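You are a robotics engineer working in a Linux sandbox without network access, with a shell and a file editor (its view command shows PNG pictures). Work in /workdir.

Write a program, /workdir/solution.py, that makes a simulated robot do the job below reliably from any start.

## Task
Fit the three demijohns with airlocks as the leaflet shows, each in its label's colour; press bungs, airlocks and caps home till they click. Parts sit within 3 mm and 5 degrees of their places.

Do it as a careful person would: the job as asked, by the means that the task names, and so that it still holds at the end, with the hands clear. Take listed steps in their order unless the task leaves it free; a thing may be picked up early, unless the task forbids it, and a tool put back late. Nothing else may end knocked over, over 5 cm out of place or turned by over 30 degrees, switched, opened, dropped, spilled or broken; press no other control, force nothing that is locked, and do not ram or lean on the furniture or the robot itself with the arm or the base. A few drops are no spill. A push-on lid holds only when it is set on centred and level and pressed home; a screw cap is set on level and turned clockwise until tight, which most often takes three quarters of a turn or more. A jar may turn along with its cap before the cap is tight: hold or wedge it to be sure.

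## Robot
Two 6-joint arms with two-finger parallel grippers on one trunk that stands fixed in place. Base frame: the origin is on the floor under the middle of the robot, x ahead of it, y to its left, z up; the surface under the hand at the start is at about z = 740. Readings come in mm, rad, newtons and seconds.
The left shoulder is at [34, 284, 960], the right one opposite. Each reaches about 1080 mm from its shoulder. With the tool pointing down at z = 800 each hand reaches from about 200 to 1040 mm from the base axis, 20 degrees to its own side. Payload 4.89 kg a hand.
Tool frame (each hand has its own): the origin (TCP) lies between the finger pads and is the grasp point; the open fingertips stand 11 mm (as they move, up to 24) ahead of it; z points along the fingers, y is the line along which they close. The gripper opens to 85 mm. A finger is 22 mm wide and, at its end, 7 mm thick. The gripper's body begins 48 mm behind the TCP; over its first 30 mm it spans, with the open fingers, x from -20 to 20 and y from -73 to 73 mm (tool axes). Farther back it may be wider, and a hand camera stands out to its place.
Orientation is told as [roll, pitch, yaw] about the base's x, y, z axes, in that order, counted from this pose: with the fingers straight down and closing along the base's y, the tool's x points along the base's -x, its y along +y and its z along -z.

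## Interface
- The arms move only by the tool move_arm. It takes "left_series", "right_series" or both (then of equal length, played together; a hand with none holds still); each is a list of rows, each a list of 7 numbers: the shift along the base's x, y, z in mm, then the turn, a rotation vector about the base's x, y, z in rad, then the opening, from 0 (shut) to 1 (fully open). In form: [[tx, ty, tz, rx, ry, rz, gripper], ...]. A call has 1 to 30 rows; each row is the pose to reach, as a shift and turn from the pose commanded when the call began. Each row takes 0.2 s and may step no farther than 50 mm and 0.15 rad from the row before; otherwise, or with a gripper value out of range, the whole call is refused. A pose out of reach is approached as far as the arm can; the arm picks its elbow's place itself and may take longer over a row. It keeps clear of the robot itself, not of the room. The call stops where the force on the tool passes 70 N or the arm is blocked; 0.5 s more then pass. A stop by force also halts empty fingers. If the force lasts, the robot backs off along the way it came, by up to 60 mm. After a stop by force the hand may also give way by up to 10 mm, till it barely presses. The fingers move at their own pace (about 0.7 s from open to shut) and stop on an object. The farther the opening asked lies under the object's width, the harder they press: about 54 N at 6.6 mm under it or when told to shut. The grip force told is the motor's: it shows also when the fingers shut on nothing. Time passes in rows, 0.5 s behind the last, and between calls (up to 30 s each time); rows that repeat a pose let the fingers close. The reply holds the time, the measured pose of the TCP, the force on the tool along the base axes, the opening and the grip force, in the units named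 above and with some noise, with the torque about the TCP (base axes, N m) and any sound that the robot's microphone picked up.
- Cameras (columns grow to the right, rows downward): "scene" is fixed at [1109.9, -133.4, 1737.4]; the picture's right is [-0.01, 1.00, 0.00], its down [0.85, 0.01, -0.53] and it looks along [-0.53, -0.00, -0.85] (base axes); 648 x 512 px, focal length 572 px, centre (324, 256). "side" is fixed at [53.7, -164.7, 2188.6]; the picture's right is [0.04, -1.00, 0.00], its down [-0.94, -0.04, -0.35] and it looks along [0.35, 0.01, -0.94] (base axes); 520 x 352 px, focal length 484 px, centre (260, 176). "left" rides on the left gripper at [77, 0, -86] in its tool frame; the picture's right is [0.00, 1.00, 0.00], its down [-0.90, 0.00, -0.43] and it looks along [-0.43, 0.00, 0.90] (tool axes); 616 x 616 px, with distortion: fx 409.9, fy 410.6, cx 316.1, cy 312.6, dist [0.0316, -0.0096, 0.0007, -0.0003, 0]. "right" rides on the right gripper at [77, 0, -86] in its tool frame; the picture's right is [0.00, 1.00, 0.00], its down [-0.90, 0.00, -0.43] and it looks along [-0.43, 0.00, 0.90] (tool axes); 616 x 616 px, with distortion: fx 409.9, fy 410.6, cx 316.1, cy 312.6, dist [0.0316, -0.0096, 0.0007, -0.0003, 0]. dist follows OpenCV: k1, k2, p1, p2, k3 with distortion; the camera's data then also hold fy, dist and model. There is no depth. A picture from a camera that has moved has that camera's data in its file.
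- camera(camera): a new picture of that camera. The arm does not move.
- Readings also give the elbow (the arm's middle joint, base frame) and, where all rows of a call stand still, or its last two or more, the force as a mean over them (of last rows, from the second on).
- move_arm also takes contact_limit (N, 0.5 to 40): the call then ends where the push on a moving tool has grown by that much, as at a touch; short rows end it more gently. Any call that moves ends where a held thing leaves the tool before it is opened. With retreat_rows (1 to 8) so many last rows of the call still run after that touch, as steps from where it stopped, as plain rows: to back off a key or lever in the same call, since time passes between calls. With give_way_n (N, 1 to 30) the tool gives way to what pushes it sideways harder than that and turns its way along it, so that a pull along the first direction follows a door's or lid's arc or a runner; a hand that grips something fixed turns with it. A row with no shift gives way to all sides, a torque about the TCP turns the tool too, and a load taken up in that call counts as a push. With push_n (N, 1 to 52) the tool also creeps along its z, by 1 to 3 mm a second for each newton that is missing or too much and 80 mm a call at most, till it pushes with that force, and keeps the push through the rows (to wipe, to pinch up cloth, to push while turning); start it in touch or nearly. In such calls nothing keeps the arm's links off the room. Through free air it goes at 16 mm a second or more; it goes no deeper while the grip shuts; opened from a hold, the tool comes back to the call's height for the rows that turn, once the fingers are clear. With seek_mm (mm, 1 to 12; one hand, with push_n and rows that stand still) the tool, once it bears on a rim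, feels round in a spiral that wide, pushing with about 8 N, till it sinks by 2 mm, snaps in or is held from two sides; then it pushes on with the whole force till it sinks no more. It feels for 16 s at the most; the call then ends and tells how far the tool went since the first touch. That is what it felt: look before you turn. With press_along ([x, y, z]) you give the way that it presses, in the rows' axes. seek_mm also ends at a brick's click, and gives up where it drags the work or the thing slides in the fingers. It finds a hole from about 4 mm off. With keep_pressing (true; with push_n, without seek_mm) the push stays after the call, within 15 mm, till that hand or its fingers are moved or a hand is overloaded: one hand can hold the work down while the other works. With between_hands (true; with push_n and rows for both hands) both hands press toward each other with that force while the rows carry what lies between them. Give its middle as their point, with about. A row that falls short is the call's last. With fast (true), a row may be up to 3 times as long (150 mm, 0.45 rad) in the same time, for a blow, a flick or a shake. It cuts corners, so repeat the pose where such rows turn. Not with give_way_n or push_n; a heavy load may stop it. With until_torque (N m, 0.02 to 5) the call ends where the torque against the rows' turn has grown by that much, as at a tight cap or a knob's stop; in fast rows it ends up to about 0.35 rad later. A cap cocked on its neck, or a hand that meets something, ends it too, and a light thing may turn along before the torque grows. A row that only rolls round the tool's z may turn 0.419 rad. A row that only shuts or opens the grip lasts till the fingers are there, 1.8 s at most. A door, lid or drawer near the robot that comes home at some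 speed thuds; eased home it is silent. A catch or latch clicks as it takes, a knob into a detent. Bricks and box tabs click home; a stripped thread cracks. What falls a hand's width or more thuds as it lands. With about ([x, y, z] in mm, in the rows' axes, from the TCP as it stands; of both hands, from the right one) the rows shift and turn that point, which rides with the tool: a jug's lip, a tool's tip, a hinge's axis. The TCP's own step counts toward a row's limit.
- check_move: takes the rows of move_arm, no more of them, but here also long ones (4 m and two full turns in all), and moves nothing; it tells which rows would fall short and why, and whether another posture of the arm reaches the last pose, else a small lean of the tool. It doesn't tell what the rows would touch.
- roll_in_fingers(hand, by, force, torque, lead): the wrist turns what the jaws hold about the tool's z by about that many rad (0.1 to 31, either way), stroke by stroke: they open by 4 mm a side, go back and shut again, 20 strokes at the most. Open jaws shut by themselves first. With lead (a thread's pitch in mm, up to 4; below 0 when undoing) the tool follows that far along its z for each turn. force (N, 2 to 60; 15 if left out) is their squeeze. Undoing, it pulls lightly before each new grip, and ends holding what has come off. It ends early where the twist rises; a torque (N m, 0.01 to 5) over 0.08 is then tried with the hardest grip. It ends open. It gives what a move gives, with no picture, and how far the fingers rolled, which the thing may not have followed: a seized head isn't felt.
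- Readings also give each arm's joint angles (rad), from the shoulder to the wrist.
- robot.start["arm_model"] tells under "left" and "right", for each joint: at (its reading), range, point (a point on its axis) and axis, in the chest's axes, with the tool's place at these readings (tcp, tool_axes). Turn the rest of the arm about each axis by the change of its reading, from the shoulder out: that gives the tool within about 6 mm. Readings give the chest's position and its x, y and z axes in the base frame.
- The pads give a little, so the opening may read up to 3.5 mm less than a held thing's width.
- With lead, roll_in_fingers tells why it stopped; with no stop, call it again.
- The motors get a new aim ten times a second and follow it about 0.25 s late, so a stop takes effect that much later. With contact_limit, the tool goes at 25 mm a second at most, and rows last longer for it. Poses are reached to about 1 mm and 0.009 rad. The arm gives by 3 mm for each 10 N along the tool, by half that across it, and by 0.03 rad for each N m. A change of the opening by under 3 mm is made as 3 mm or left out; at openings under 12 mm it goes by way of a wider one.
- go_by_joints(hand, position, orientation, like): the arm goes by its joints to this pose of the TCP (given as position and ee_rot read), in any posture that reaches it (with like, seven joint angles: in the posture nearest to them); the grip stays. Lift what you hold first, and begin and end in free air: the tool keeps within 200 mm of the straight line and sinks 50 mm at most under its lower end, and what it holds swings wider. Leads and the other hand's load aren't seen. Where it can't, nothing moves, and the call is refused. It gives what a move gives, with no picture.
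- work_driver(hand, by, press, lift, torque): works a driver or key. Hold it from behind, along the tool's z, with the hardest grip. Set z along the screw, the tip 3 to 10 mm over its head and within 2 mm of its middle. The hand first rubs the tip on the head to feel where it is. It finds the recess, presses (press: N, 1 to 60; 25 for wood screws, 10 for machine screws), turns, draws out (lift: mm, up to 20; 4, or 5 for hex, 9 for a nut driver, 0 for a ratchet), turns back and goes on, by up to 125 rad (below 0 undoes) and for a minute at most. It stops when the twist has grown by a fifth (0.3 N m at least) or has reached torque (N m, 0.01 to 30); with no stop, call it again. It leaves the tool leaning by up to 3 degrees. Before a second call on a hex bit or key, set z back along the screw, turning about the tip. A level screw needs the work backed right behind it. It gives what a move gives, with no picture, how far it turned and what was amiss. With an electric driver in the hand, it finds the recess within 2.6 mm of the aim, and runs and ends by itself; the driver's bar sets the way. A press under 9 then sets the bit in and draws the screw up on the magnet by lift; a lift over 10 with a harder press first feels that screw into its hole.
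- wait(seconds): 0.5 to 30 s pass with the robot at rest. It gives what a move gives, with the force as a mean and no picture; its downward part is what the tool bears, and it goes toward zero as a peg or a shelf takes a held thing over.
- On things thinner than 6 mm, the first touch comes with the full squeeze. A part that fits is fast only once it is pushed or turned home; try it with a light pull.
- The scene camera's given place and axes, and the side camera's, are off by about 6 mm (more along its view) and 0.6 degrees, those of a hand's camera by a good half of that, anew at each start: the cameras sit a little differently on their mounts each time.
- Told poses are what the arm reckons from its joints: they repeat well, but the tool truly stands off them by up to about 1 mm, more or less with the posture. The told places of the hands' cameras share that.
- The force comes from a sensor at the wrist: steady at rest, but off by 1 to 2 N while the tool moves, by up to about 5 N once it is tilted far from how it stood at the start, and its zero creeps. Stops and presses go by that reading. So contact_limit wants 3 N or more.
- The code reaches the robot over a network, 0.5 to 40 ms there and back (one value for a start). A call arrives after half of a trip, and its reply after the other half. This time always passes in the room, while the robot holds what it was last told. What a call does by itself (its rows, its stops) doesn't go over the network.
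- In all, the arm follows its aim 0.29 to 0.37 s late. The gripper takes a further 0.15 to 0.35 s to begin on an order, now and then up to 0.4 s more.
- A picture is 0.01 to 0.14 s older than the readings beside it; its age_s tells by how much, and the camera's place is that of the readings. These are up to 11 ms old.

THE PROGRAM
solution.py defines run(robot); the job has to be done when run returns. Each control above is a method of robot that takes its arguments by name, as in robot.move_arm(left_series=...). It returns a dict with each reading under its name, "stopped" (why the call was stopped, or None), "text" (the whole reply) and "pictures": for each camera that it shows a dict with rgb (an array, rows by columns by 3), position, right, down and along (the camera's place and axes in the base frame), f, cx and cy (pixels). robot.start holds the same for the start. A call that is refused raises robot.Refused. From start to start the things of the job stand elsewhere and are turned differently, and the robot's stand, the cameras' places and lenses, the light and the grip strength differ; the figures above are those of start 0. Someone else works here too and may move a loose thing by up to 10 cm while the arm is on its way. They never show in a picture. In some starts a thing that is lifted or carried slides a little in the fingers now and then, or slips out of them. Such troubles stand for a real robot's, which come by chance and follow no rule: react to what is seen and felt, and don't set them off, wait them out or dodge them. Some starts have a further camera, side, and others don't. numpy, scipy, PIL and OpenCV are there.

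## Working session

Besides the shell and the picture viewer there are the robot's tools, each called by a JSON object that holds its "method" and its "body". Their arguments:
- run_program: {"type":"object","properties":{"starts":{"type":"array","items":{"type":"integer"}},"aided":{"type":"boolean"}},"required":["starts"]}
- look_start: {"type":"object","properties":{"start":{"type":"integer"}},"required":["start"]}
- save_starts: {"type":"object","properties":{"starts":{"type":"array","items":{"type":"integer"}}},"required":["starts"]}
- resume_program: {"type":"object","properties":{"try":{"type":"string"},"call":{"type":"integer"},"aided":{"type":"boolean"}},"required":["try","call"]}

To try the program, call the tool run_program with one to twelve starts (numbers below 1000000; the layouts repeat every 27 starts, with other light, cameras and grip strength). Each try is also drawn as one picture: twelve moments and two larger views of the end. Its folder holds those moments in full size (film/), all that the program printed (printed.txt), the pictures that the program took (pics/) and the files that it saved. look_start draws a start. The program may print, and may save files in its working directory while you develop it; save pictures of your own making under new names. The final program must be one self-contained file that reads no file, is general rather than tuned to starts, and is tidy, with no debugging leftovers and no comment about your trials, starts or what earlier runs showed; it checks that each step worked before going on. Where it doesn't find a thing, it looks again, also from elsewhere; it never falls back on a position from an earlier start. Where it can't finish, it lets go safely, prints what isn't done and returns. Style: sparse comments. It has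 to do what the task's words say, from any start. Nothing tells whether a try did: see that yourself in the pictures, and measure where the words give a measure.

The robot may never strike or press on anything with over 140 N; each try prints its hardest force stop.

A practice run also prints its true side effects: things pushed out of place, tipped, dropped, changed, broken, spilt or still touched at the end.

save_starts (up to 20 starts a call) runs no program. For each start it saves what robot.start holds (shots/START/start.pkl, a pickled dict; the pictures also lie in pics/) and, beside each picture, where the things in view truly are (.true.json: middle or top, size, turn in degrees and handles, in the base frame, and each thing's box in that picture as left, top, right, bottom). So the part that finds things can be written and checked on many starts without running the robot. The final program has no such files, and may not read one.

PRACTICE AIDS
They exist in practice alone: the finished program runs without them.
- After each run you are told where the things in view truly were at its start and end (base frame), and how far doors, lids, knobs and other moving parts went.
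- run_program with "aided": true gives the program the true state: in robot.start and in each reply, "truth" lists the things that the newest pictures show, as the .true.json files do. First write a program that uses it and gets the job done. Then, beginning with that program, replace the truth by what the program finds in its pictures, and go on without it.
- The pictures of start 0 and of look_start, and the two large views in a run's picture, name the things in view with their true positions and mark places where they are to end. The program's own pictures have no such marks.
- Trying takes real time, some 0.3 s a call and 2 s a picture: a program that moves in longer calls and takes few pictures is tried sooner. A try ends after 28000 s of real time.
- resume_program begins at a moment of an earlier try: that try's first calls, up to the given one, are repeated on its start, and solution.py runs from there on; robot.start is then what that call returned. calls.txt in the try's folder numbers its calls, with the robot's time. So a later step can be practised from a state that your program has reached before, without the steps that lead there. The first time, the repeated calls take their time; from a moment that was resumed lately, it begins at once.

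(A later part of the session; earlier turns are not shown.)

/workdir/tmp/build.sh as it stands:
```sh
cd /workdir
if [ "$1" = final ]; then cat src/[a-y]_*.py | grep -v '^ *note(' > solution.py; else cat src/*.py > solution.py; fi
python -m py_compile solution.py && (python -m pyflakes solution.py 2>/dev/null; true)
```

View /workdir/runs/029_start132/film.png

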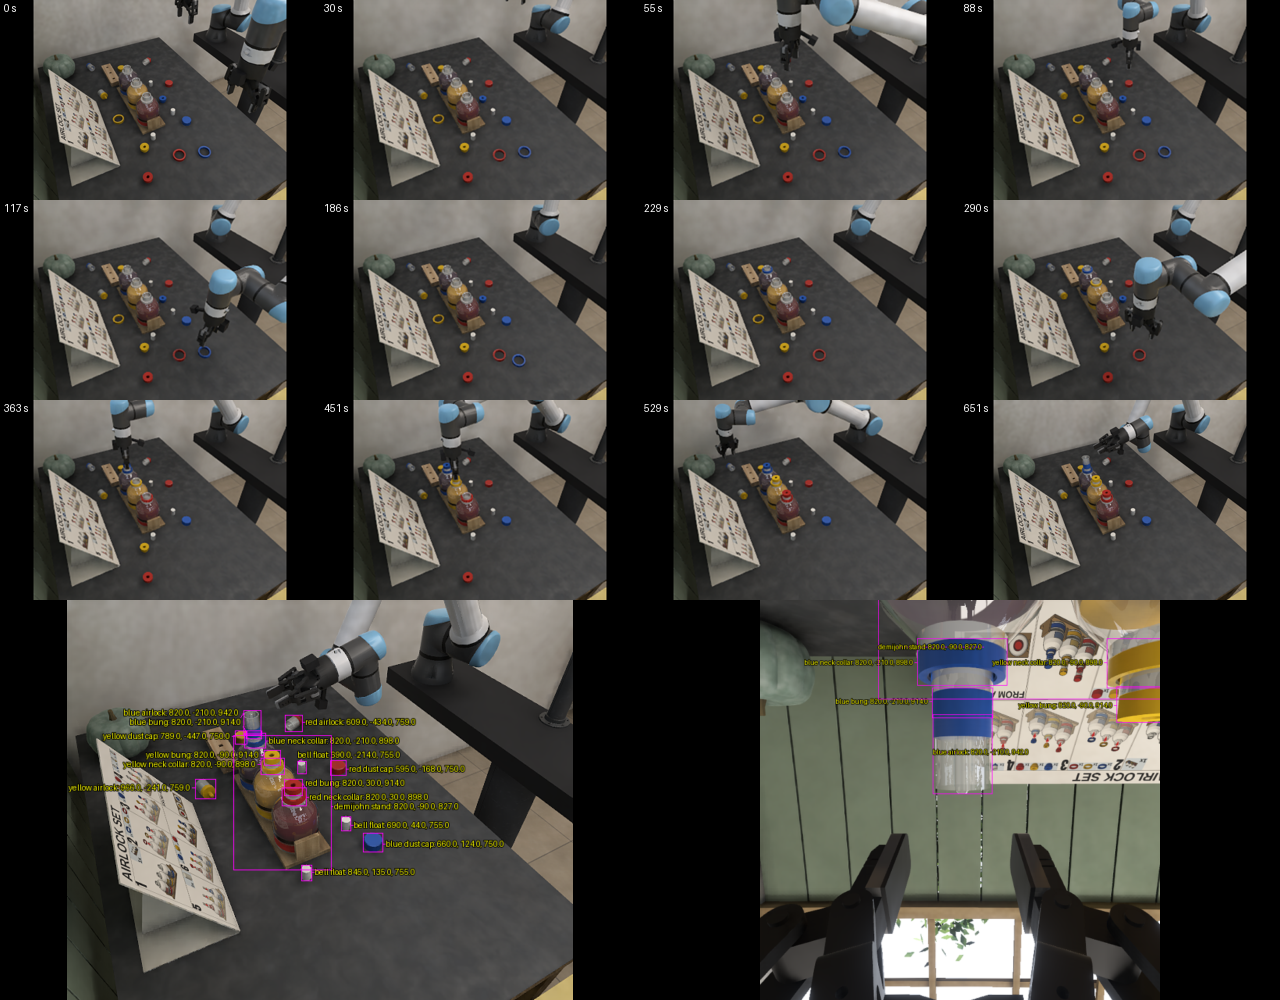

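```bash
cd /workdir && bash tmp/build.sh && awk 'length>120' src/[a-e]*.py | wc -l
```

```text
0
```

{"method": "run_program", "body": {"starts": [130,141,142,143,144,145,146,147,148,149,150,151]}}

```text
start 130: the program ran to its end; ended at 864 s after 406 calls; force stops 0; side effects: none; picture: runs/030_start130/film.png
truly, at the start (base frame, mm): red neck collar middle [788.0, -67.0, 746.0], turned 166.0 degrees; bell float middle [486.0, -2.0, 755.0], turned -87.0 degrees; yellow neck collar middle [396.0, 2.0, 746.0], turned -108.0 degrees; bell float middle [475.0, 48.0, 755.0], turned 38.0 degrees; blue neck collar middle [765.0, 198.0, 746.0], turned 155.0 degrees; bell float middle [512.0, -69.0, 755.0], turned 69.0 degrees; red bung middle [457.0, 222.0, 754.0], turned 108.0 degrees; red airlock middle [581.0, -387.0, 759.0], turned 95.0 degrees; red dust cap middle [394.0, -296.0, 750.0], turned -108.0 degrees; yellow bung middle [553.0, 236.0, 754.0], turned -3.0 degrees; yellow airlock middle [838.0, -452.0, 759.0], turned -161.0 degrees; yellow dust cap middle [604.0, -605.0, 750.0], turned -125.0 degrees; blue bung middle [417.0, -125.0, 754.0], turned 164.0 degrees; blue airlock middle [617.0, -517.0, 759.0], turned 65.0 degrees; blue dust cap middle [786.0, -270.0, 750.0], turned 59.0 degrees; demijohn stand middle [670.0, -140.0, 827.0], turned -90.0 degrees
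truly, at the end (base frame, mm): red neck collar middle [670.0, -20.0, 898.0], turned -74.0 degrees; bell float middle [671.0, -139.0, 964.0], turned -86.0 degrees; yellow neck collar middle [670.0, -140.0, 898.0], turned -108.0 degrees; bell float middle [672.0, -19.0, 964.0], turned 39.0 degrees; blue neck collar middle [669.0, -260.0, 898.0], turned 155.0 degrees; bell float middle [671.0, -259.0, 964.0], turned 69.0 degrees; red bung middle [670.0, -20.0, 914.0], turned 107.0 degrees; red airlock middle [670.0, -20.0, 942.0], turned -165.0 degrees; red dust cap middle [670.0, -20.0, 976.0], turned -108.0 degrees; yellow bung middle [670.0, -140.0, 914.0], turned -3.0 degrees; yellow airlock middle [670.0, -140.0, 942.0], turned -180.0 degrees; yellow dust cap middle [670.0, -140.0, 976.0], turned -125.0 degrees; blue bung middle [670.0, -260.0, 914.0], turned 165.0 degrees; blue airlock middle [670.0, -260.0, 942.0], turned -180.0 degrees; blue dust cap middle [670.0, -260.0, 976.0], turned 59.0 degrees
All three demijohns are fitted.
calls 406 pics 93 clock 864 real 1210 in robot 856

start 141: the program ran to its end; ended at 915 s after 416 calls; force stops 0; side effects: none; picture: runs/030_start141/film.png
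truly, at the start (base frame, mm): red neck collar middle [711.0, 259.0, 746.0], turned 82.0 degrees; bell float middle [497.0, -52.0, 755.0], turned -180.0 degrees; yellow neck collar middle [810.0, 119.0, 746.0], turned 149.0 degrees; bell float middle [477.0, -238.0, 755.0], turned 176.0 degrees; blue neck collar middle [819.0, 254.0, 746.0], turned 145.0 degrees; bell float middle [554.0, -347.0, 755.0], turned -179.0 degrees; red bung middle [797.0, -37.0, 754.0], turned -161.0 degrees; red airlock middle [523.0, -145.0, 759.0], turned 61.0 degrees; red dust cap middle [442.0, -95.0, 750.0], turned 5.0 degrees; yellow bung middle [466.0, 88.0, 754.0], turned 140.0 degrees; yellow airlock middle [460.0, -485.0, 759.0], turned -65.0 degrees; yellow dust cap middle [622.0, -279.0, 750.0], turned 58.0 degrees; blue bung middle [530.0, 209.0, 754.0], turned -92.0 degrees; blue airlock middle [805.0, -319.0, 759.0], turned -57.0 degrees; blue dust cap middle [604.0, -436.0, 750.0], turned 76.0 degrees; demijohn stand middle [670.0, -40.0, 827.0], turned -90.0 degrees
truly, at the end (base frame, mm): red neck collar middle [669.0, 80.0, 898.0], turned 82.0 degrees; bell float middle [670.0, -160.0, 964.0], turned -179.0 degrees; yellow neck collar middle [669.0, -40.0, 898.0], turned 149.0 degrees; bell float middle [671.0, -40.0, 964.0], turned 176.0 degrees; blue neck collar middle [670.0, -160.0, 898.0], turned 145.0 degrees; bell float middle [671.0, 80.0, 964.0], turned -179.0 degrees; red bung middle [670.0, 80.0, 914.0], turned -163.0 degrees; red airlock middle [670.0, 80.0, 942.0], turned 167.0 degrees; red dust cap middle [670.0, 80.0, 976.0], turned 5.0 degrees; yellow bung middle [670.0, -40.0, 914.0], turned 138.0 degrees; yellow airlock middle [670.0, -40.0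, 942.0], turned -166.0 degrees; yellow dust cap middle [670.0, -40.0, 976.0], turned 58.0 degrees; blue bung middle [670.0, -160.0, 914.0], turned -92.0 degrees; blue airlock middle [670.0, -160.0, 942.0], turned -153.0 degrees; blue dust cap middle [670.0, -160.0, 976.0], turned 76.0 degrees
All three demijohns are fitted.
calls 416 pics 96 clock 915 real 1277 in robot 913

start 142: the program ran to its end; ended at 896 s after 395 calls; force stops 0; side effects: none; picture: runs/030_start142/film.png
truly, at the start (base frame, mm): red neck collar middle [658.0, 228.0, 746.0], turned 70.0 degrees; bell float middle [512.0, -263.0, 755.0], turned 148.0 degrees; yellow neck collar middle [789.0, -152.0, 746.0], turned 84.0 degrees; bell float middle [781.0, -91.0, 755.0], turned -89.0 degrees; blue neck collar middle [778.0, 135.0, 746.0], turned -137.0 degrees; bell float middle [606.0, -520.0, 755.0], turned 94.0 degrees; red bung middle [571.0, 68.0, 754.0], turned -42.0 degrees; red airlock middle [402.0, -262.0, 759.0], turned -89.0 degrees; red dust cap middle [554.0, -365.0, 750.0], turned 78.0 degrees; yellow bung middle [833.0, 8.0, 754.0], turned -30.0 degrees; yellow airlock middle [619.0, -647.0, 759.0], turned 50.0 degrees; yellow dust cap middle [806.0, -345.0, 750.0], turned 61.0 degrees; blue bung middle [585.0, -18.0, 754.0], turned 97.0 degrees; blue airlock middle [650.0, -754.0, 759.0], turned -49.0 degrees; blue dust cap middle [420.0, -154.0, 750.0], turned -96.0 degrees; demijohn stand middle [670.0, -240.0, 827.0], turned -90.0 degrees
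truly, at the end (base frame, mm): red neck collar middle [671.0, -120.0, 898.0], turned 70.0 degrees; bell float middle [670.0, -240.0, 964.0], turned 147.0 degrees; yellow neck collar middle [671.0, -240.0, 898.0], turned -6.0 degrees; bell float middle [672.0, -120.0, 964.0], turned -85.0 degrees; blue neck collar middle [670.0, -360.0, 898.0], turned 144.0 degrees; red bung middle [670.0, -120.0, 914.0], turned -37.0 degrees; red airlock middle [670.0, -120.0, 942.0], turned -160.0 degrees; red dust cap middle [670.0, -120.0, 976.0], turned 78.0 degrees; yellow bung middle [670.0, -240.0, 914.0], turned -30.0 degrees; yellow airlock middle [670.0, -240.0, 942.0], turned 175.0 degrees; yellow dust cap middle [669.0, -241.0, 976.0], turned 60.0 degrees; blue bung middle [670.0, -360.0, 914.0], turned 23.0 degrees; blue airlock middle [670.0, -360.0, 942.0], turned -174.0 degrees; blue dust cap middle [670.0, -360.0, 976.0], turned -96.0 degrees
All three demijohns are fitted.
calls 395 pics 92 clock 896 real 1320 in robot 949

start 143: the program ran to its end; ended at 1869 s after 823 calls; force stops 0; side effects: none; picture: runs/030_start143/film.png
truly, at the start (base frame, mm): red neck collar middle [589.0, 121.0, 746.0], turned -179.0 degrees; bell float middle [890.0, 94.0, 755.0], turned -102.0 degrees; yellow neck collar middle [932.0, -65.0, 746.0], turned -59.0 degrees; bell float middle [781.0, -413.0, 755.0], turned -57.0 degrees; blue neck collar middle [958.0, 126.0, 746.0], turned -94.0 degrees; bell float middle [725.0, -457.0, 755.0], turned -167.0 degrees; red bung middle [849.0, 183.0, 754.0], turned -10.0 degrees; red airlock middle [976.0, -396.0, 759.0], turned 19.0 degrees; red dust cap middle [963.0, -183.0, 750.0], turned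 96.0 degrees; yellow bung middle [726.0, 112.0, 754.0], turned -75.0 degrees; yellow airlock middle [550.0, -393.0, 759.0], turned -42.0 degrees; yellow dust cap middle [723.0, -563.0, 750.0], turned 5.0 degrees; blue bung middle [633.0, -169.0, 754.0], turned -40.0 degrees; blue airlock middle [972.0, -270.0, 759.0], turned -10.0 degrees; blue dust cap middle [656.0, -368.0, 750.0], turned -176.0 degrees
truly, at the end (base frame, mm): red neck collar middle [820.0, -20.0, 898.0], turned -179.0 degrees; bell float middle [820.0, -139.0, 964.0], turned 154.0 degrees; yellow neck collar middle [821.0, -140.0, 898.0], turned 81.0 degrees; bell float middle [821.0, -260.0, 964.0], turned -54.0 degrees; blue neck collar middle [820.0, -261.0, 898.0], turned -93.0 degrees; bell float middle [821.0, -19.0, 964.0], turned -45.0 degrees; red bung middle [820.0, -20.0, 914.0], turned -9.0 degrees; red airlock middle [820.0, -20.0, 942.0], turned -166.0 degrees; red dust cap middle [821.0, -19.0, 976.0], turned 95.0 degrees; yellow bung middle [820.0, -140.0, 914.0], turned -75.0 degrees; yellow airlock middle [820.0, -140.0, 942.0], turned -165.0 degrees; yellow dust cap middle [820.0, -140.0, 976.0], turned 5.0 degrees; blue bung middle [820.0, -260.0, 914.0], turned -40.0 degrees; blue airlock middle [820.0, -260.0, 942.0], turned 169.0 degrees; blue dust cap middle [820.0, -260.0, 976.0], turned 178.0 degrees
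Trying again: the yellow bung is not between the fingers
Trying again: the white float is not in the fingers
Trying again: the white float is turned otherwise than it seemed
Trying again: the white float is turned otherwise than it seemed
Trying again: the white float is not in the fingers
Trying again: the white float is not in the fingers
Trying again: the white float is turned otherwise than it seemed
Trying again: the white float had to be pushed aside
Trying again: the white float had to be pushed aside
Trying again: the white float is not in the fingers
Trying again: the white float is not in the fingers
All three demijohns are fitted.
calls 823 pics 204 clock 1869 real 2246 in robot 1741

start 144: the program ran to its end; ended at 828 s after 379 calls; force stops 0; side effects: none; picture: runs/030_start144/film.png
truly, at the start (base frame, mm): red neck collar middle [484.0, 288.0, 746.0], turned 28.0 degrees; bell float middle [387.0, 22.0, 755.0], turned 62.0 degrees; yellow neck collar middle [713.0, 133.0, 746.0], turned -167.0 degrees; bell float middle [790.0, -94.0, 755.0], turned -155.0 degrees; blue neck collar middle [580.0, 294.0, 746.0], turned 34.0 degrees; bell float middle [477.0, -198.0, 755.0], turned 75.0 degrees; red bung middle [539.0, -182.0, 754.0], turned 160.0 degrees; red airlock middle [538.0, -407.0, 759.0], turned 137.0 degrees; red dust cap middle [779.0, -275.0, 750.0], turned 133.0 degrees; yellow bung middle [453.0, -33.0, 754.0], turned -38.0 degrees; yellow airlock middle [471.0, -536.0, 759.0], turned -145.0 degrees; yellow dust cap middle [398.0, -315.0, 750.0], turned 94.0 degrees; blue bung middle [550.0, -97.0, 754.0], turned -159.0 degrees; blue airlock middle [824.0, -442.0, 759.0], turned 17.0 degrees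; blue dust cap middle [544.0, -297.0, 750.0], turned -11.0 degrees; demijohn stand middle [670.0, -140.0, 827.0], turned -90.0 degrees
truly, at the end (base frame, mm): red neck collar middle [670.0, -20.0, 898.0], turned 28.0 degrees; bell float middle [671.0, -19.0, 964.0], turned 63.0 degrees; yellow neck collar middle [669.0, -141.0, 898.0], turned -166.0 degrees; bell float middle [671.0, -259.0, 964.0], turned -155.0 degrees; blue neck collar middle [670.0, -260.0, 898.0], turned 34.0 degrees; bell float middle [670.0, -139.0, 964.0], turned 74.0 degrees; red bung middle [670.0, -20.0, 914.0], turned 162.0 degrees; red airlock middle [670.0, -20.0, 942.0], turned -165.0 degrees; red dust cap middle [670.0, -20.0, 976.0], turned -2.0 degrees; yellow bung middle [670.0, -140.0, 914.0], turned -39.0 degrees; yellow airlock middle [670.0, -140.0, 942.0], turned -164.0 degrees; yellow dust cap middle [670.0, -140.0, 976.0], turned 94.0 degrees; blue bung middle [670.0, -260.0, 914.0], turned -160.0 degrees; blue airlock middle [670.0, -260.0, 942.0], turned -179.0 degrees; blue dust cap middle [670.0, -260.0, 976.0], turned -11.0 degrees
All three demijohns are fitted.
calls 379 pics 89 clock 828 real 1167 in robot 793

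start 145: the program ran to its end; ended at 1225 s after 539 calls; force stops 0; side effects: none; picture: runs/030_start145/film.png
truly, at the start (base frame, mm): red neck collar middle [668.0, 52.0, 746.0], turned 138.0 degrees; bell float middle [565.0, -95.0, 755.0], turned -58.0 degrees; yellow neck collar middle [762.0, 142.0, 746.0], turned -173.0 degrees; bell float middle [409.0, -192.0, 755.0], turned -73.0 degrees; blue neck collar middle [536.0, -184.0, 746.0], turned -13.0 degrees; bell float middle [822.0, -181.0, 755.0], turned 152.0 degrees; red bung middle [558.0, -43.0, 754.0], turned -177.0 degrees; red airlock middle [794.0, -437.0, 759.0], turned 72.0 degrees; red dust cap middle [322.0, -419.0, 750.0], turned -64.0 degrees; yellow bung middle [459.0, 174.0, 754.0], turned 21.0 degrees; yellow airlock middle [418.0, -628.0, 759.0], turned -85.0 degrees; yellow dust cap middle [474.0, -336.0, 750.0], turned -67.0 degrees; blue bung middle [430.0, -12.0, 754.0], turned -152.0 degrees; blue airlock middle [560.0, -695.0, 759.0], turned 13.0 degrees; blue dust cap middle [494.0, -455.0, 750.0], turned -24.0 degrees; demijohn stand middle [670.0, -240.0, 827.0], turned -90.0 degrees
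truly, at the end (base frame, mm): red neck collar middle [670.0, -120.0, 898.0], turned 138.0 degrees; bell float middle [670.0, -119.0, 964.0], turned -59.0 degrees; yellow neck collar middle [671.0, -240.0, 898.0], turned -173.0 degrees; bell float middle [670.0, -240.0, 964.0], turned -72.0 degrees; blue neck collar middle [670.0, -359.0, 898.0], turned -14.0 degrees; bell float middle [671.0, -359.0, 964.0], turned 152.0 degrees; red bung middle [670.0, -120.0, 914.0], turned -177.0 degrees; red airlock middle [670.0, -120.0, 942.0], turned 166.0 degrees; red dust cap middle [670.0, -120.0, 976.0], turned -66.0 degrees; yellow bung middle [670.0, -240.0, 914.0], turned -105.0 degrees; yellow airlock middle [670.0, -240.0, 942.0], turned 180.0 degrees; yellow dust cap middle [670.0, -240.0, 976.0], turned -67.0 degrees; blue bung middle [670.0, -360.0, 914.0], turned -151.0 degrees; blue airlock middle [670.0, -360.0, 942.0], turned 180.0 degrees; blue dust cap middle [670.0, -360.0, 976.0], turned -25.0 degrees
Trying again: the yellow bung is not in the fingers
Trying again: the yellow bung is not in the fingers
Trying again: the white float is not between the fingers
Trying again: the red cap is not in the fingers
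All three demijohns are fitted.
calls 539 pics 131 clock 1225 real 1661 in robot 1176

start 146: the program ran to its end; ended at 878 s after 383 calls; force stops 0; side effects: none; picture: runs/030_start146/film.png
truly, at the start (base frame, mm): red neck collar middle [548.0, -95.0, 746.0], turned -80.0 degrees; bell float middle [849.0, -65.0, 755.0], turned -47.0 degrees; yellow neck collar middle [740.0, 88.0, 746.0], turned -100.0 degrees; bell float middle [853.0, -171.0, 755.0], turned 140.0 degrees; blue neck collar middle [797.0, 12.0, 746.0], turned 176.0 degrees; bell float middle [666.0, -576.0, 755.0], turned -140.0 degrees; red bung middle [383.0, -29.0, 754.0], turned -174.0 degrees; red airlock middle [870.0, -268.0, 759.0], turned -157.0 degrees; red dust cap middle [574.0, -501.0, 750.0], turned -52.0 degrees; yellow bung middle [824.0, 126.0, 754.0], turned -10.0 degrees; yellow airlock middle [889.0, -380.0, 759.0], turned 123.0 degrees; yellow dust cap middle [552.0, -597.0, 750.0], turned 165.0 degrees; blue bung middle [515.0, -256.0, 754.0], turned -48.0 degrees; blue airlock middle [685.0, -480.0, 759.0], turned -174.0 degrees; blue dust cap middle [547.0, -376.0, 750.0], turned -81.0 degrees; demijohn stand middle [720.0, -240.0, 827.0], turned -90.0 degrees
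truly, at the end (base frame, mm): red neck collar middle [720.0, -119.0, 898.0], turned -79.0 degrees; bell float middle [721.0, -120.0, 964.0], turned -46.0 degrees; yellow neck collar middle [720.0, -239.0, 898.0], turned -101.0 degrees; bell float middle [721.0, -239.0, 964.0], turned 137.0 degrees; blue neck collar middle [720.0, -359.0, 898.0], turned 175.0 degrees; bell float middle [720.0, -361.0, 964.0], turned -136.0 degrees; red bung middle [720.0, -120.0, 914.0], turned -176.0 degrees; red airlock middle [720.0, -120.0, 942.0], turned -164.0 degrees; red dust cap middle [720.0, -120.0, 976.0], turned -51.0 degrees; yellow bung middle [720.0, -240.0, 914.0], turned -11.0 degrees; yellow airlock middle [719.0, -239.0, 942.0], turned -180.0 degrees; yellow dust cap middle [719.0, -239.0, 976.0], turned 164.0 degrees; blue bung middle [720.0, -360.0, 914.0], turned -47.0 degrees; blue airlock middle [720.0, -360.0, 942.0], turned 150.0 degrees; blue dust cap middle [720.0, -360.0, 976.0], turned -81.0 degrees
All three demijohns are fitted.
calls 383 pics 90 clock 878 real 1198 in robot 901

start 147: the program ran to its end; ended at 927 s after 425 calls; force stops 0; side effects: none; picture: runs/030_start147/film.png
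truly, at the start (base frame, mm): red neck collar middle [572.0, -139.0, 746.0], turned -164.0 degrees; bell float middle [897.0, -221.0, 755.0], turned -63.0 degrees; yellow neck collar middle [738.0, 206.0, 746.0], turned -93.0 degrees; bell float middle [597.0, -231.0, 755.0], turned -27.0 degrees; blue neck collar middle [606.0, 204.0, 746.0], turned 51.0 degrees; bell float middle [892.0, -73.0, 755.0], turned -91.0 degrees; red bung middle [547.0, 8.0, 754.0], turned -65.0 degrees; red airlock middle [934.0, -437.0, 759.0], turned 110.0 degrees; red dust cap middle [617.0, -474.0, 750.0], turned -68.0 degrees; yellow bung middle [438.0, 33.0, 754.0], turned -115.0 degrees; yellow airlock middle [475.0, -412.0, 759.0], turned -168.0 degrees; yellow dust cap middle [740.0, -424.0, 750.0], turned 177.0 degrees; blue bung middle [936.0, 153.0, 754.0], turned -166.0 degrees; blue airlock middle [667.0, -634.0, 759.0], turned 162.0 degrees; blue dust cap middle [529.0, -307.0, 750.0], turned -169.0 degrees; demijohn stand middle [770.0, -140.0, 827.0], turned -90.0 degrees
truly, at the end (base frame, mm): red neck collar middle [769.0, -20.0, 898.0], turned -165.0 degrees; bell float middle [771.0, -259.0, 964.0], turned -64.0 degrees; yellow neck collar middle [771.0, -140.0, 898.0], turned -93.0 degrees; bell float middle [770.0, -139.0, 964.0], turned -25.0 degrees; blue neck collar middle [770.0, -260.0, 898.0], turned -69.0 degrees; bell float middle [771.0, -19.0, 964.0], turned -90.0 degrees; red bung middle [770.0, -20.0, 914.0], turned -65.0 degrees; red airlock middle [770.0, -20.0, 942.0], turned 179.0 degrees; red dust cap middle [770.0, -20.0, 976.0], turned -67.0 degrees; yellow bung middle [770.0, -140.0, 914.0], turned -113.0 degrees; yellow airlock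 middle [770.0, -140.0, 942.0], turned 165.0 degrees; yellow dust cap middle [769.0, -140.0, 976.0], turned 177.0 degrees; blue bung middle [770.0, -260.0, 914.0], turned 179.0 degrees; blue airlock middle [770.0, -260.0, 942.0], turned -134.0 degrees; blue dust cap middle [770.0, -260.0, 976.0], turned -169.0 degrees
Trying again: no free way for the right hand
All three demijohns are fitted.
calls 425 pics 103 clock 927 real 1275 in robot 895

start 148: the program ran to its end; ended at 889 s after 404 calls; force stops 0; side effects: none; picture: runs/030_start148/film.png
truly, at the start (base frame, mm): red neck collar middle [580.0, 24.0, 746.0], turned -62.0 degrees; bell float middle [860.0, -180.0, 755.0], turned -71.0 degrees; yellow neck collar middle [972.0, 118.0, 746.0], turned -87.0 degrees; bell float middle [606.0, -245.0, 755.0], turned -49.0 degrees; blue neck collar middle [598.0, 228.0, 746.0], turned 64.0 degrees; bell float middle [636.0, -369.0, 755.0], turned 108.0 degrees; red bung middle [558.0, 333.0, 754.0], turned -114.0 degrees; red airlock middle [709.0, -360.0, 759.0], turned -72.0 degrees; red dust cap middle [459.0, -396.0, 750.0], turned -64.0 degrees; yellow bung middle [838.0, 1.0, 754.0], turned -171.0 degrees; yellow airlock middle [636.0, -510.0, 759.0], turned -70.0 degrees; yellow dust cap middle [847.0, -282.0, 750.0], turned -98.0 degrees; blue bung middle [537.0, -134.0, 754.0], turned 168.0 degrees; blue airlock middle [859.0, -109.0, 759.0], turned 110.0 degrees; blue dust cap middle [448.0, -210.0, 750.0], turned -99.0 degrees; demijohn stand middle [720.0, -90.0, 827.0], turned -90.0 degrees
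truly, at the end (base frame, mm): red neck collar middle [720.0, 30.0, 898.0], turned -61.0 degrees; bell float middle [720.0, -90.0, 964.0], turned -71.0 degrees; yellow neck collar middle [721.0, -90.0, 898.0], turned -87.0 degrees; bell float middle [720.0, -210.0, 964.0], turned -49.0 degrees; blue neck collar middle [720.0, -210.0, 898.0], turned -41.0 degrees; bell float middle [720.0, 30.0, 964.0], turned 109.0 degrees; red bung middle [720.0, 30.0, 914.0], turned -112.0 degrees; red airlock middle [720.0, 30.0, 942.0], turned 177.0 degrees; red dust cap middle [720.0, 30.0, 976.0], turned -64.0 degrees; yellow bung middle [720.0, -90.0, 914.0], turned -169.0 degrees; yellow airlock middle [720.0, -90.0, 942.0], turned -164.0 degrees; yellow dust cap middle [720.0, -90.0, 976.0], turned -98.0 degrees; blue bung middle [720.0, -210.0, 914.0], turned 169.0 degrees; blue airlock middle [720.0, -210.0, 942.0], turned 166.0 degrees; blue dust cap middle [720.0, -210.0, 976.0], turned -93.0 degrees
All three demijohns are fitted.
calls 404 pics 93 clock 889 real 1145 in robot 826

start 149: the program ran to its end; ended at 909 s after 425 calls; force stops 0; side effects: none; picture: runs/030_start149/film.png
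truly, at the start (base frame, mm): red neck collar middle [573.0, 144.0, 746.0], turned 1.0 degrees; bell float middle [603.0, -269.0, 755.0], turned -148.0 degrees; yellow neck collar middle [712.0, 144.0, 746.0], turned -99.0 degrees; bell float middle [834.0, -146.0, 755.0], turned 74.0 degrees; blue neck collar middle [597.0, -11.0, 746.0], turned 161.0 degrees; bell float middle [864.0, -94.0, 755.0], turned 119.0 degrees; red bung middle [448.0, 5.0, 754.0], turned 7.0 degrees; red airlock middle [666.0, -558.0, 759.0], turned 105.0 degrees; red dust cap middle [524.0, -459.0, 750.0], turned 92.0 degrees; yellow bung middle [500.0, 286.0, 754.0], turned -90.0 degrees; yellow airlock middle [656.0, -374.0, 759.0], turned 54.0 degrees; yellow dust cap middle [941.0, -381.0, 750.0], turned -177.0 degrees; blue bung middle [675.0, 252.0, 754.0], turned -159.0 degrees; blue airlock middle [841.0, -305.0, 759.0], turned 101.0 degrees; blue dust cap middle [570.0, -162.0, 750.0], turned -108.0 degrees; demijohn stand middle [720.0, -90.0, 827.0], turned -90.0 degrees
truly, at the end (base frame, mm): red neck collar middle [720.0, 30.0, 898.0], turned 1.0 degrees; yellow neck collar middle [721.0, -91.0, 898.0], turned -99.0 degrees; bell float middle [720.0, -209.0, 964.0], turned 74.0 degrees; blue neck collar middle [720.0, -210.0, 898.0], turned 161.0 degrees; bell float middle [720.0, -90.0, 964.0], turned 119.0 degrees; red bung middle [720.0, 30.0, 914.0], turned 7.0 degrees; red airlock middle [720.0, 30.0, 942.0], turned -138.0 degrees; red dust cap middle [720.0, 30.0, 976.0], turned 92.0 degrees; yellow bung middle [720.0, -90.0, 914.0], turned -90.0 degrees; yellow airlock middle [720.0, -90.0, 942.0], turned -164.0 degrees; yellow dust cap middle [721.0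, -90.0, 976.0], turned -178.0 degrees; blue bung middle [720.0, -210.0, 914.0], turned -158.0 degrees; blue airlock middle [720.0, -210.0, 942.0], turned 147.0 degrees; blue dust cap middle [720.0, -210.0, 976.0], turned -108.0 degrees
All three demijohns are fitted.
calls 425 pics 99 clock 909 real 1276 in robot 885

start 150: the program ran to its end; ended at 889 s after 399 calls; force stops 0; side effects: none; picture: runs/030_start150/film.png
truly, at the start (base frame, mm): red neck collar middle [914.0, 199.0, 746.0], turned 3.0 degrees; bell float middle [573.0, -138.0, 755.0], turned -60.0 degrees; yellow neck collar middle [427.0, 147.0, 746.0], turned 90.0 degrees; bell float middle [568.0, -337.0, 755.0], turned -154.0 degrees; blue neck collar middle [564.0, 271.0, 746.0], turned 53.0 degrees; bell float middle [853.0, -43.0, 755.0], turned 61.0 degrees; red bung middle [855.0, 113.0, 754.0], turned -108.0 degrees; red airlock middle [488.0, -168.0, 759.0], turned 41.0 degrees; red dust cap middle [484.0, -325.0, 750.0], turned 115.0 degrees; yellow bung middle [703.0, 201.0, 754.0], turned -163.0 degrees; yellow airlock middle [858.0, -160.0, 759.0], turned -139.0 degrees; yellow dust cap middle [879.0, -396.0, 750.0], turned -14.0 degrees; blue bung middle [573.0, -59.0, 754.0], turned -90.0 degrees; blue airlock middle [401.0, -285.0, 759.0], turned -65.0 degrees; blue dust cap middle [850.0, -320.0, 750.0], turned 38.0 degrees; demijohn stand middle [720.0, -90.0, 827.0], turned -90.0 degrees
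truly, at the end (base frame, mm): red neck collar middle [720.0, 30.0, 898.0], turned 3.0 degrees; bell float middle [721.0, -210.0, 964.0], turned -60.0 degrees; yellow neck collar middle [720.0, -90.0, 898.0], turned 90.0 degrees; bell float middle [721.0, 30.0, 964.0], turned -155.0 degrees; blue neck collar middle [721.0, -209.0, 898.0], turned -97.0 degrees; bell float middle [720.0, -91.0, 964.0], turned 62.0 degrees; red bung middle [720.0, 30.0, 914.0], turned -108.0 degrees; red airlock middle [720.0, 30.0, 942.0], turned 165.0 degrees; red dust cap middle [720.0, 30.0, 976.0], turned 115.0 degrees; yellow bung middle [720.0, -90.0, 914.0], turned -164.0 degrees; yellow airlock middle [720.0, -90.0, 942.0], turned -149.0 degrees; yellow dust cap middle [720.0, -90.0, 976.0], turned -15.0 degrees; blue bung middle [720.0, -210.0, 914.0], turned -90.0 degrees; blue airlock middle [720.0, -210.0, 942.0], turned 135.0 degrees; blue dust cap middle [720.0, -210.0, 976.0], turned 37.0 degrees
All three demijohns are fitted.
calls 399 pics 93 clock 889 real 1182 in robot 852

start 151: the program ran to its end; ended at 972 s after 427 calls; force stops 0; side effects: none; picture: runs/030_start151/film.png
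truly, at the start (base frame, mm): red neck collar middle [484.0, 311.0, 746.0], turned 43.0 degrees; bell float middle [621.0, 337.0, 755.0], turned 124.0 degrees; yellow neck collar middle [519.0, 133.0, 746.0], turned 157.0 degrees; bell float middle [701.0, -306.0, 755.0], turned 133.0 degrees; blue neck collar middle [812.0, 272.0, 746.0], turned -59.0 degrees; bell float middle [514.0, -176.0, 755.0], turned 148.0 degrees; red bung middle [719.0, 356.0, 754.0], turned 32.0 degrees; red airlock middle [868.0, -192.0, 759.0], turned -35.0 degrees; red dust cap middle [588.0, -28.0, 750.0], turned -60.0 degrees; yellow bung middle [598.0, 220.0, 754.0], turned -110.0 degrees; yellow airlock middle [824.0, -95.0, 759.0], turned -134.0 degrees; yellow dust cap middle [595.0, -194.0, 750.0], turned 2.0 degrees; blue bung middle [818.0, 186.0, 754.0], turned -164.0 degrees; blue airlock middle [565.0, -375.0, 759.0], turned 27.0 degrees; blue dust cap middle [859.0, 41.0, 750.0], turned 113.0 degrees; demijohn stand middle [720.0, 10.0, 827.0], turned -90.0 degrees
truly, at the end (base frame, mm): red neck collar middle [719.0, 130.0, 898.0], turned 44.0 degrees; bell float middle [721.0, 131.0, 964.0], turned 124.0 degrees; yellow neck collar middle [719.0, 10.0, 898.0], turned 158.0 degrees; bell float middle [720.0, -110.0, 964.0], turned 134.0 degrees; blue neck collar middle [720.0, -110.0, 898.0], turned -59.0 degrees; bell float middle [720.0, 9.0, 964.0], turned 148.0 degrees; red bung middle [720.0, 130.0, 914.0], turned 32.0 degrees; red airlock middle [720.0, 130.0, 942.0], turned -150.0 degrees; red dust cap middle [720.0, 130.0, 976.0], turned -60.0 degrees; yellow bung middle [720.0, 10.0, 914.0], turned -110.0 degrees; yellow airlock middle [720.0, 10.0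, 942.0], turned -165.0 degrees; yellow dust cap middle [720.0, 9.0, 976.0], turned 2.0 degrees; blue bung middle [720.0, -110.0, 914.0], turned -164.0 degrees; blue airlock middle [720.0, -110.0, 942.0], turned -177.0 degrees; blue dust cap middle [720.0, -110.0, 976.0], turned 111.0 degrees
All three demijohns are fitted.
calls 427 pics 99 clock 972 real 1391 in robot 975
```

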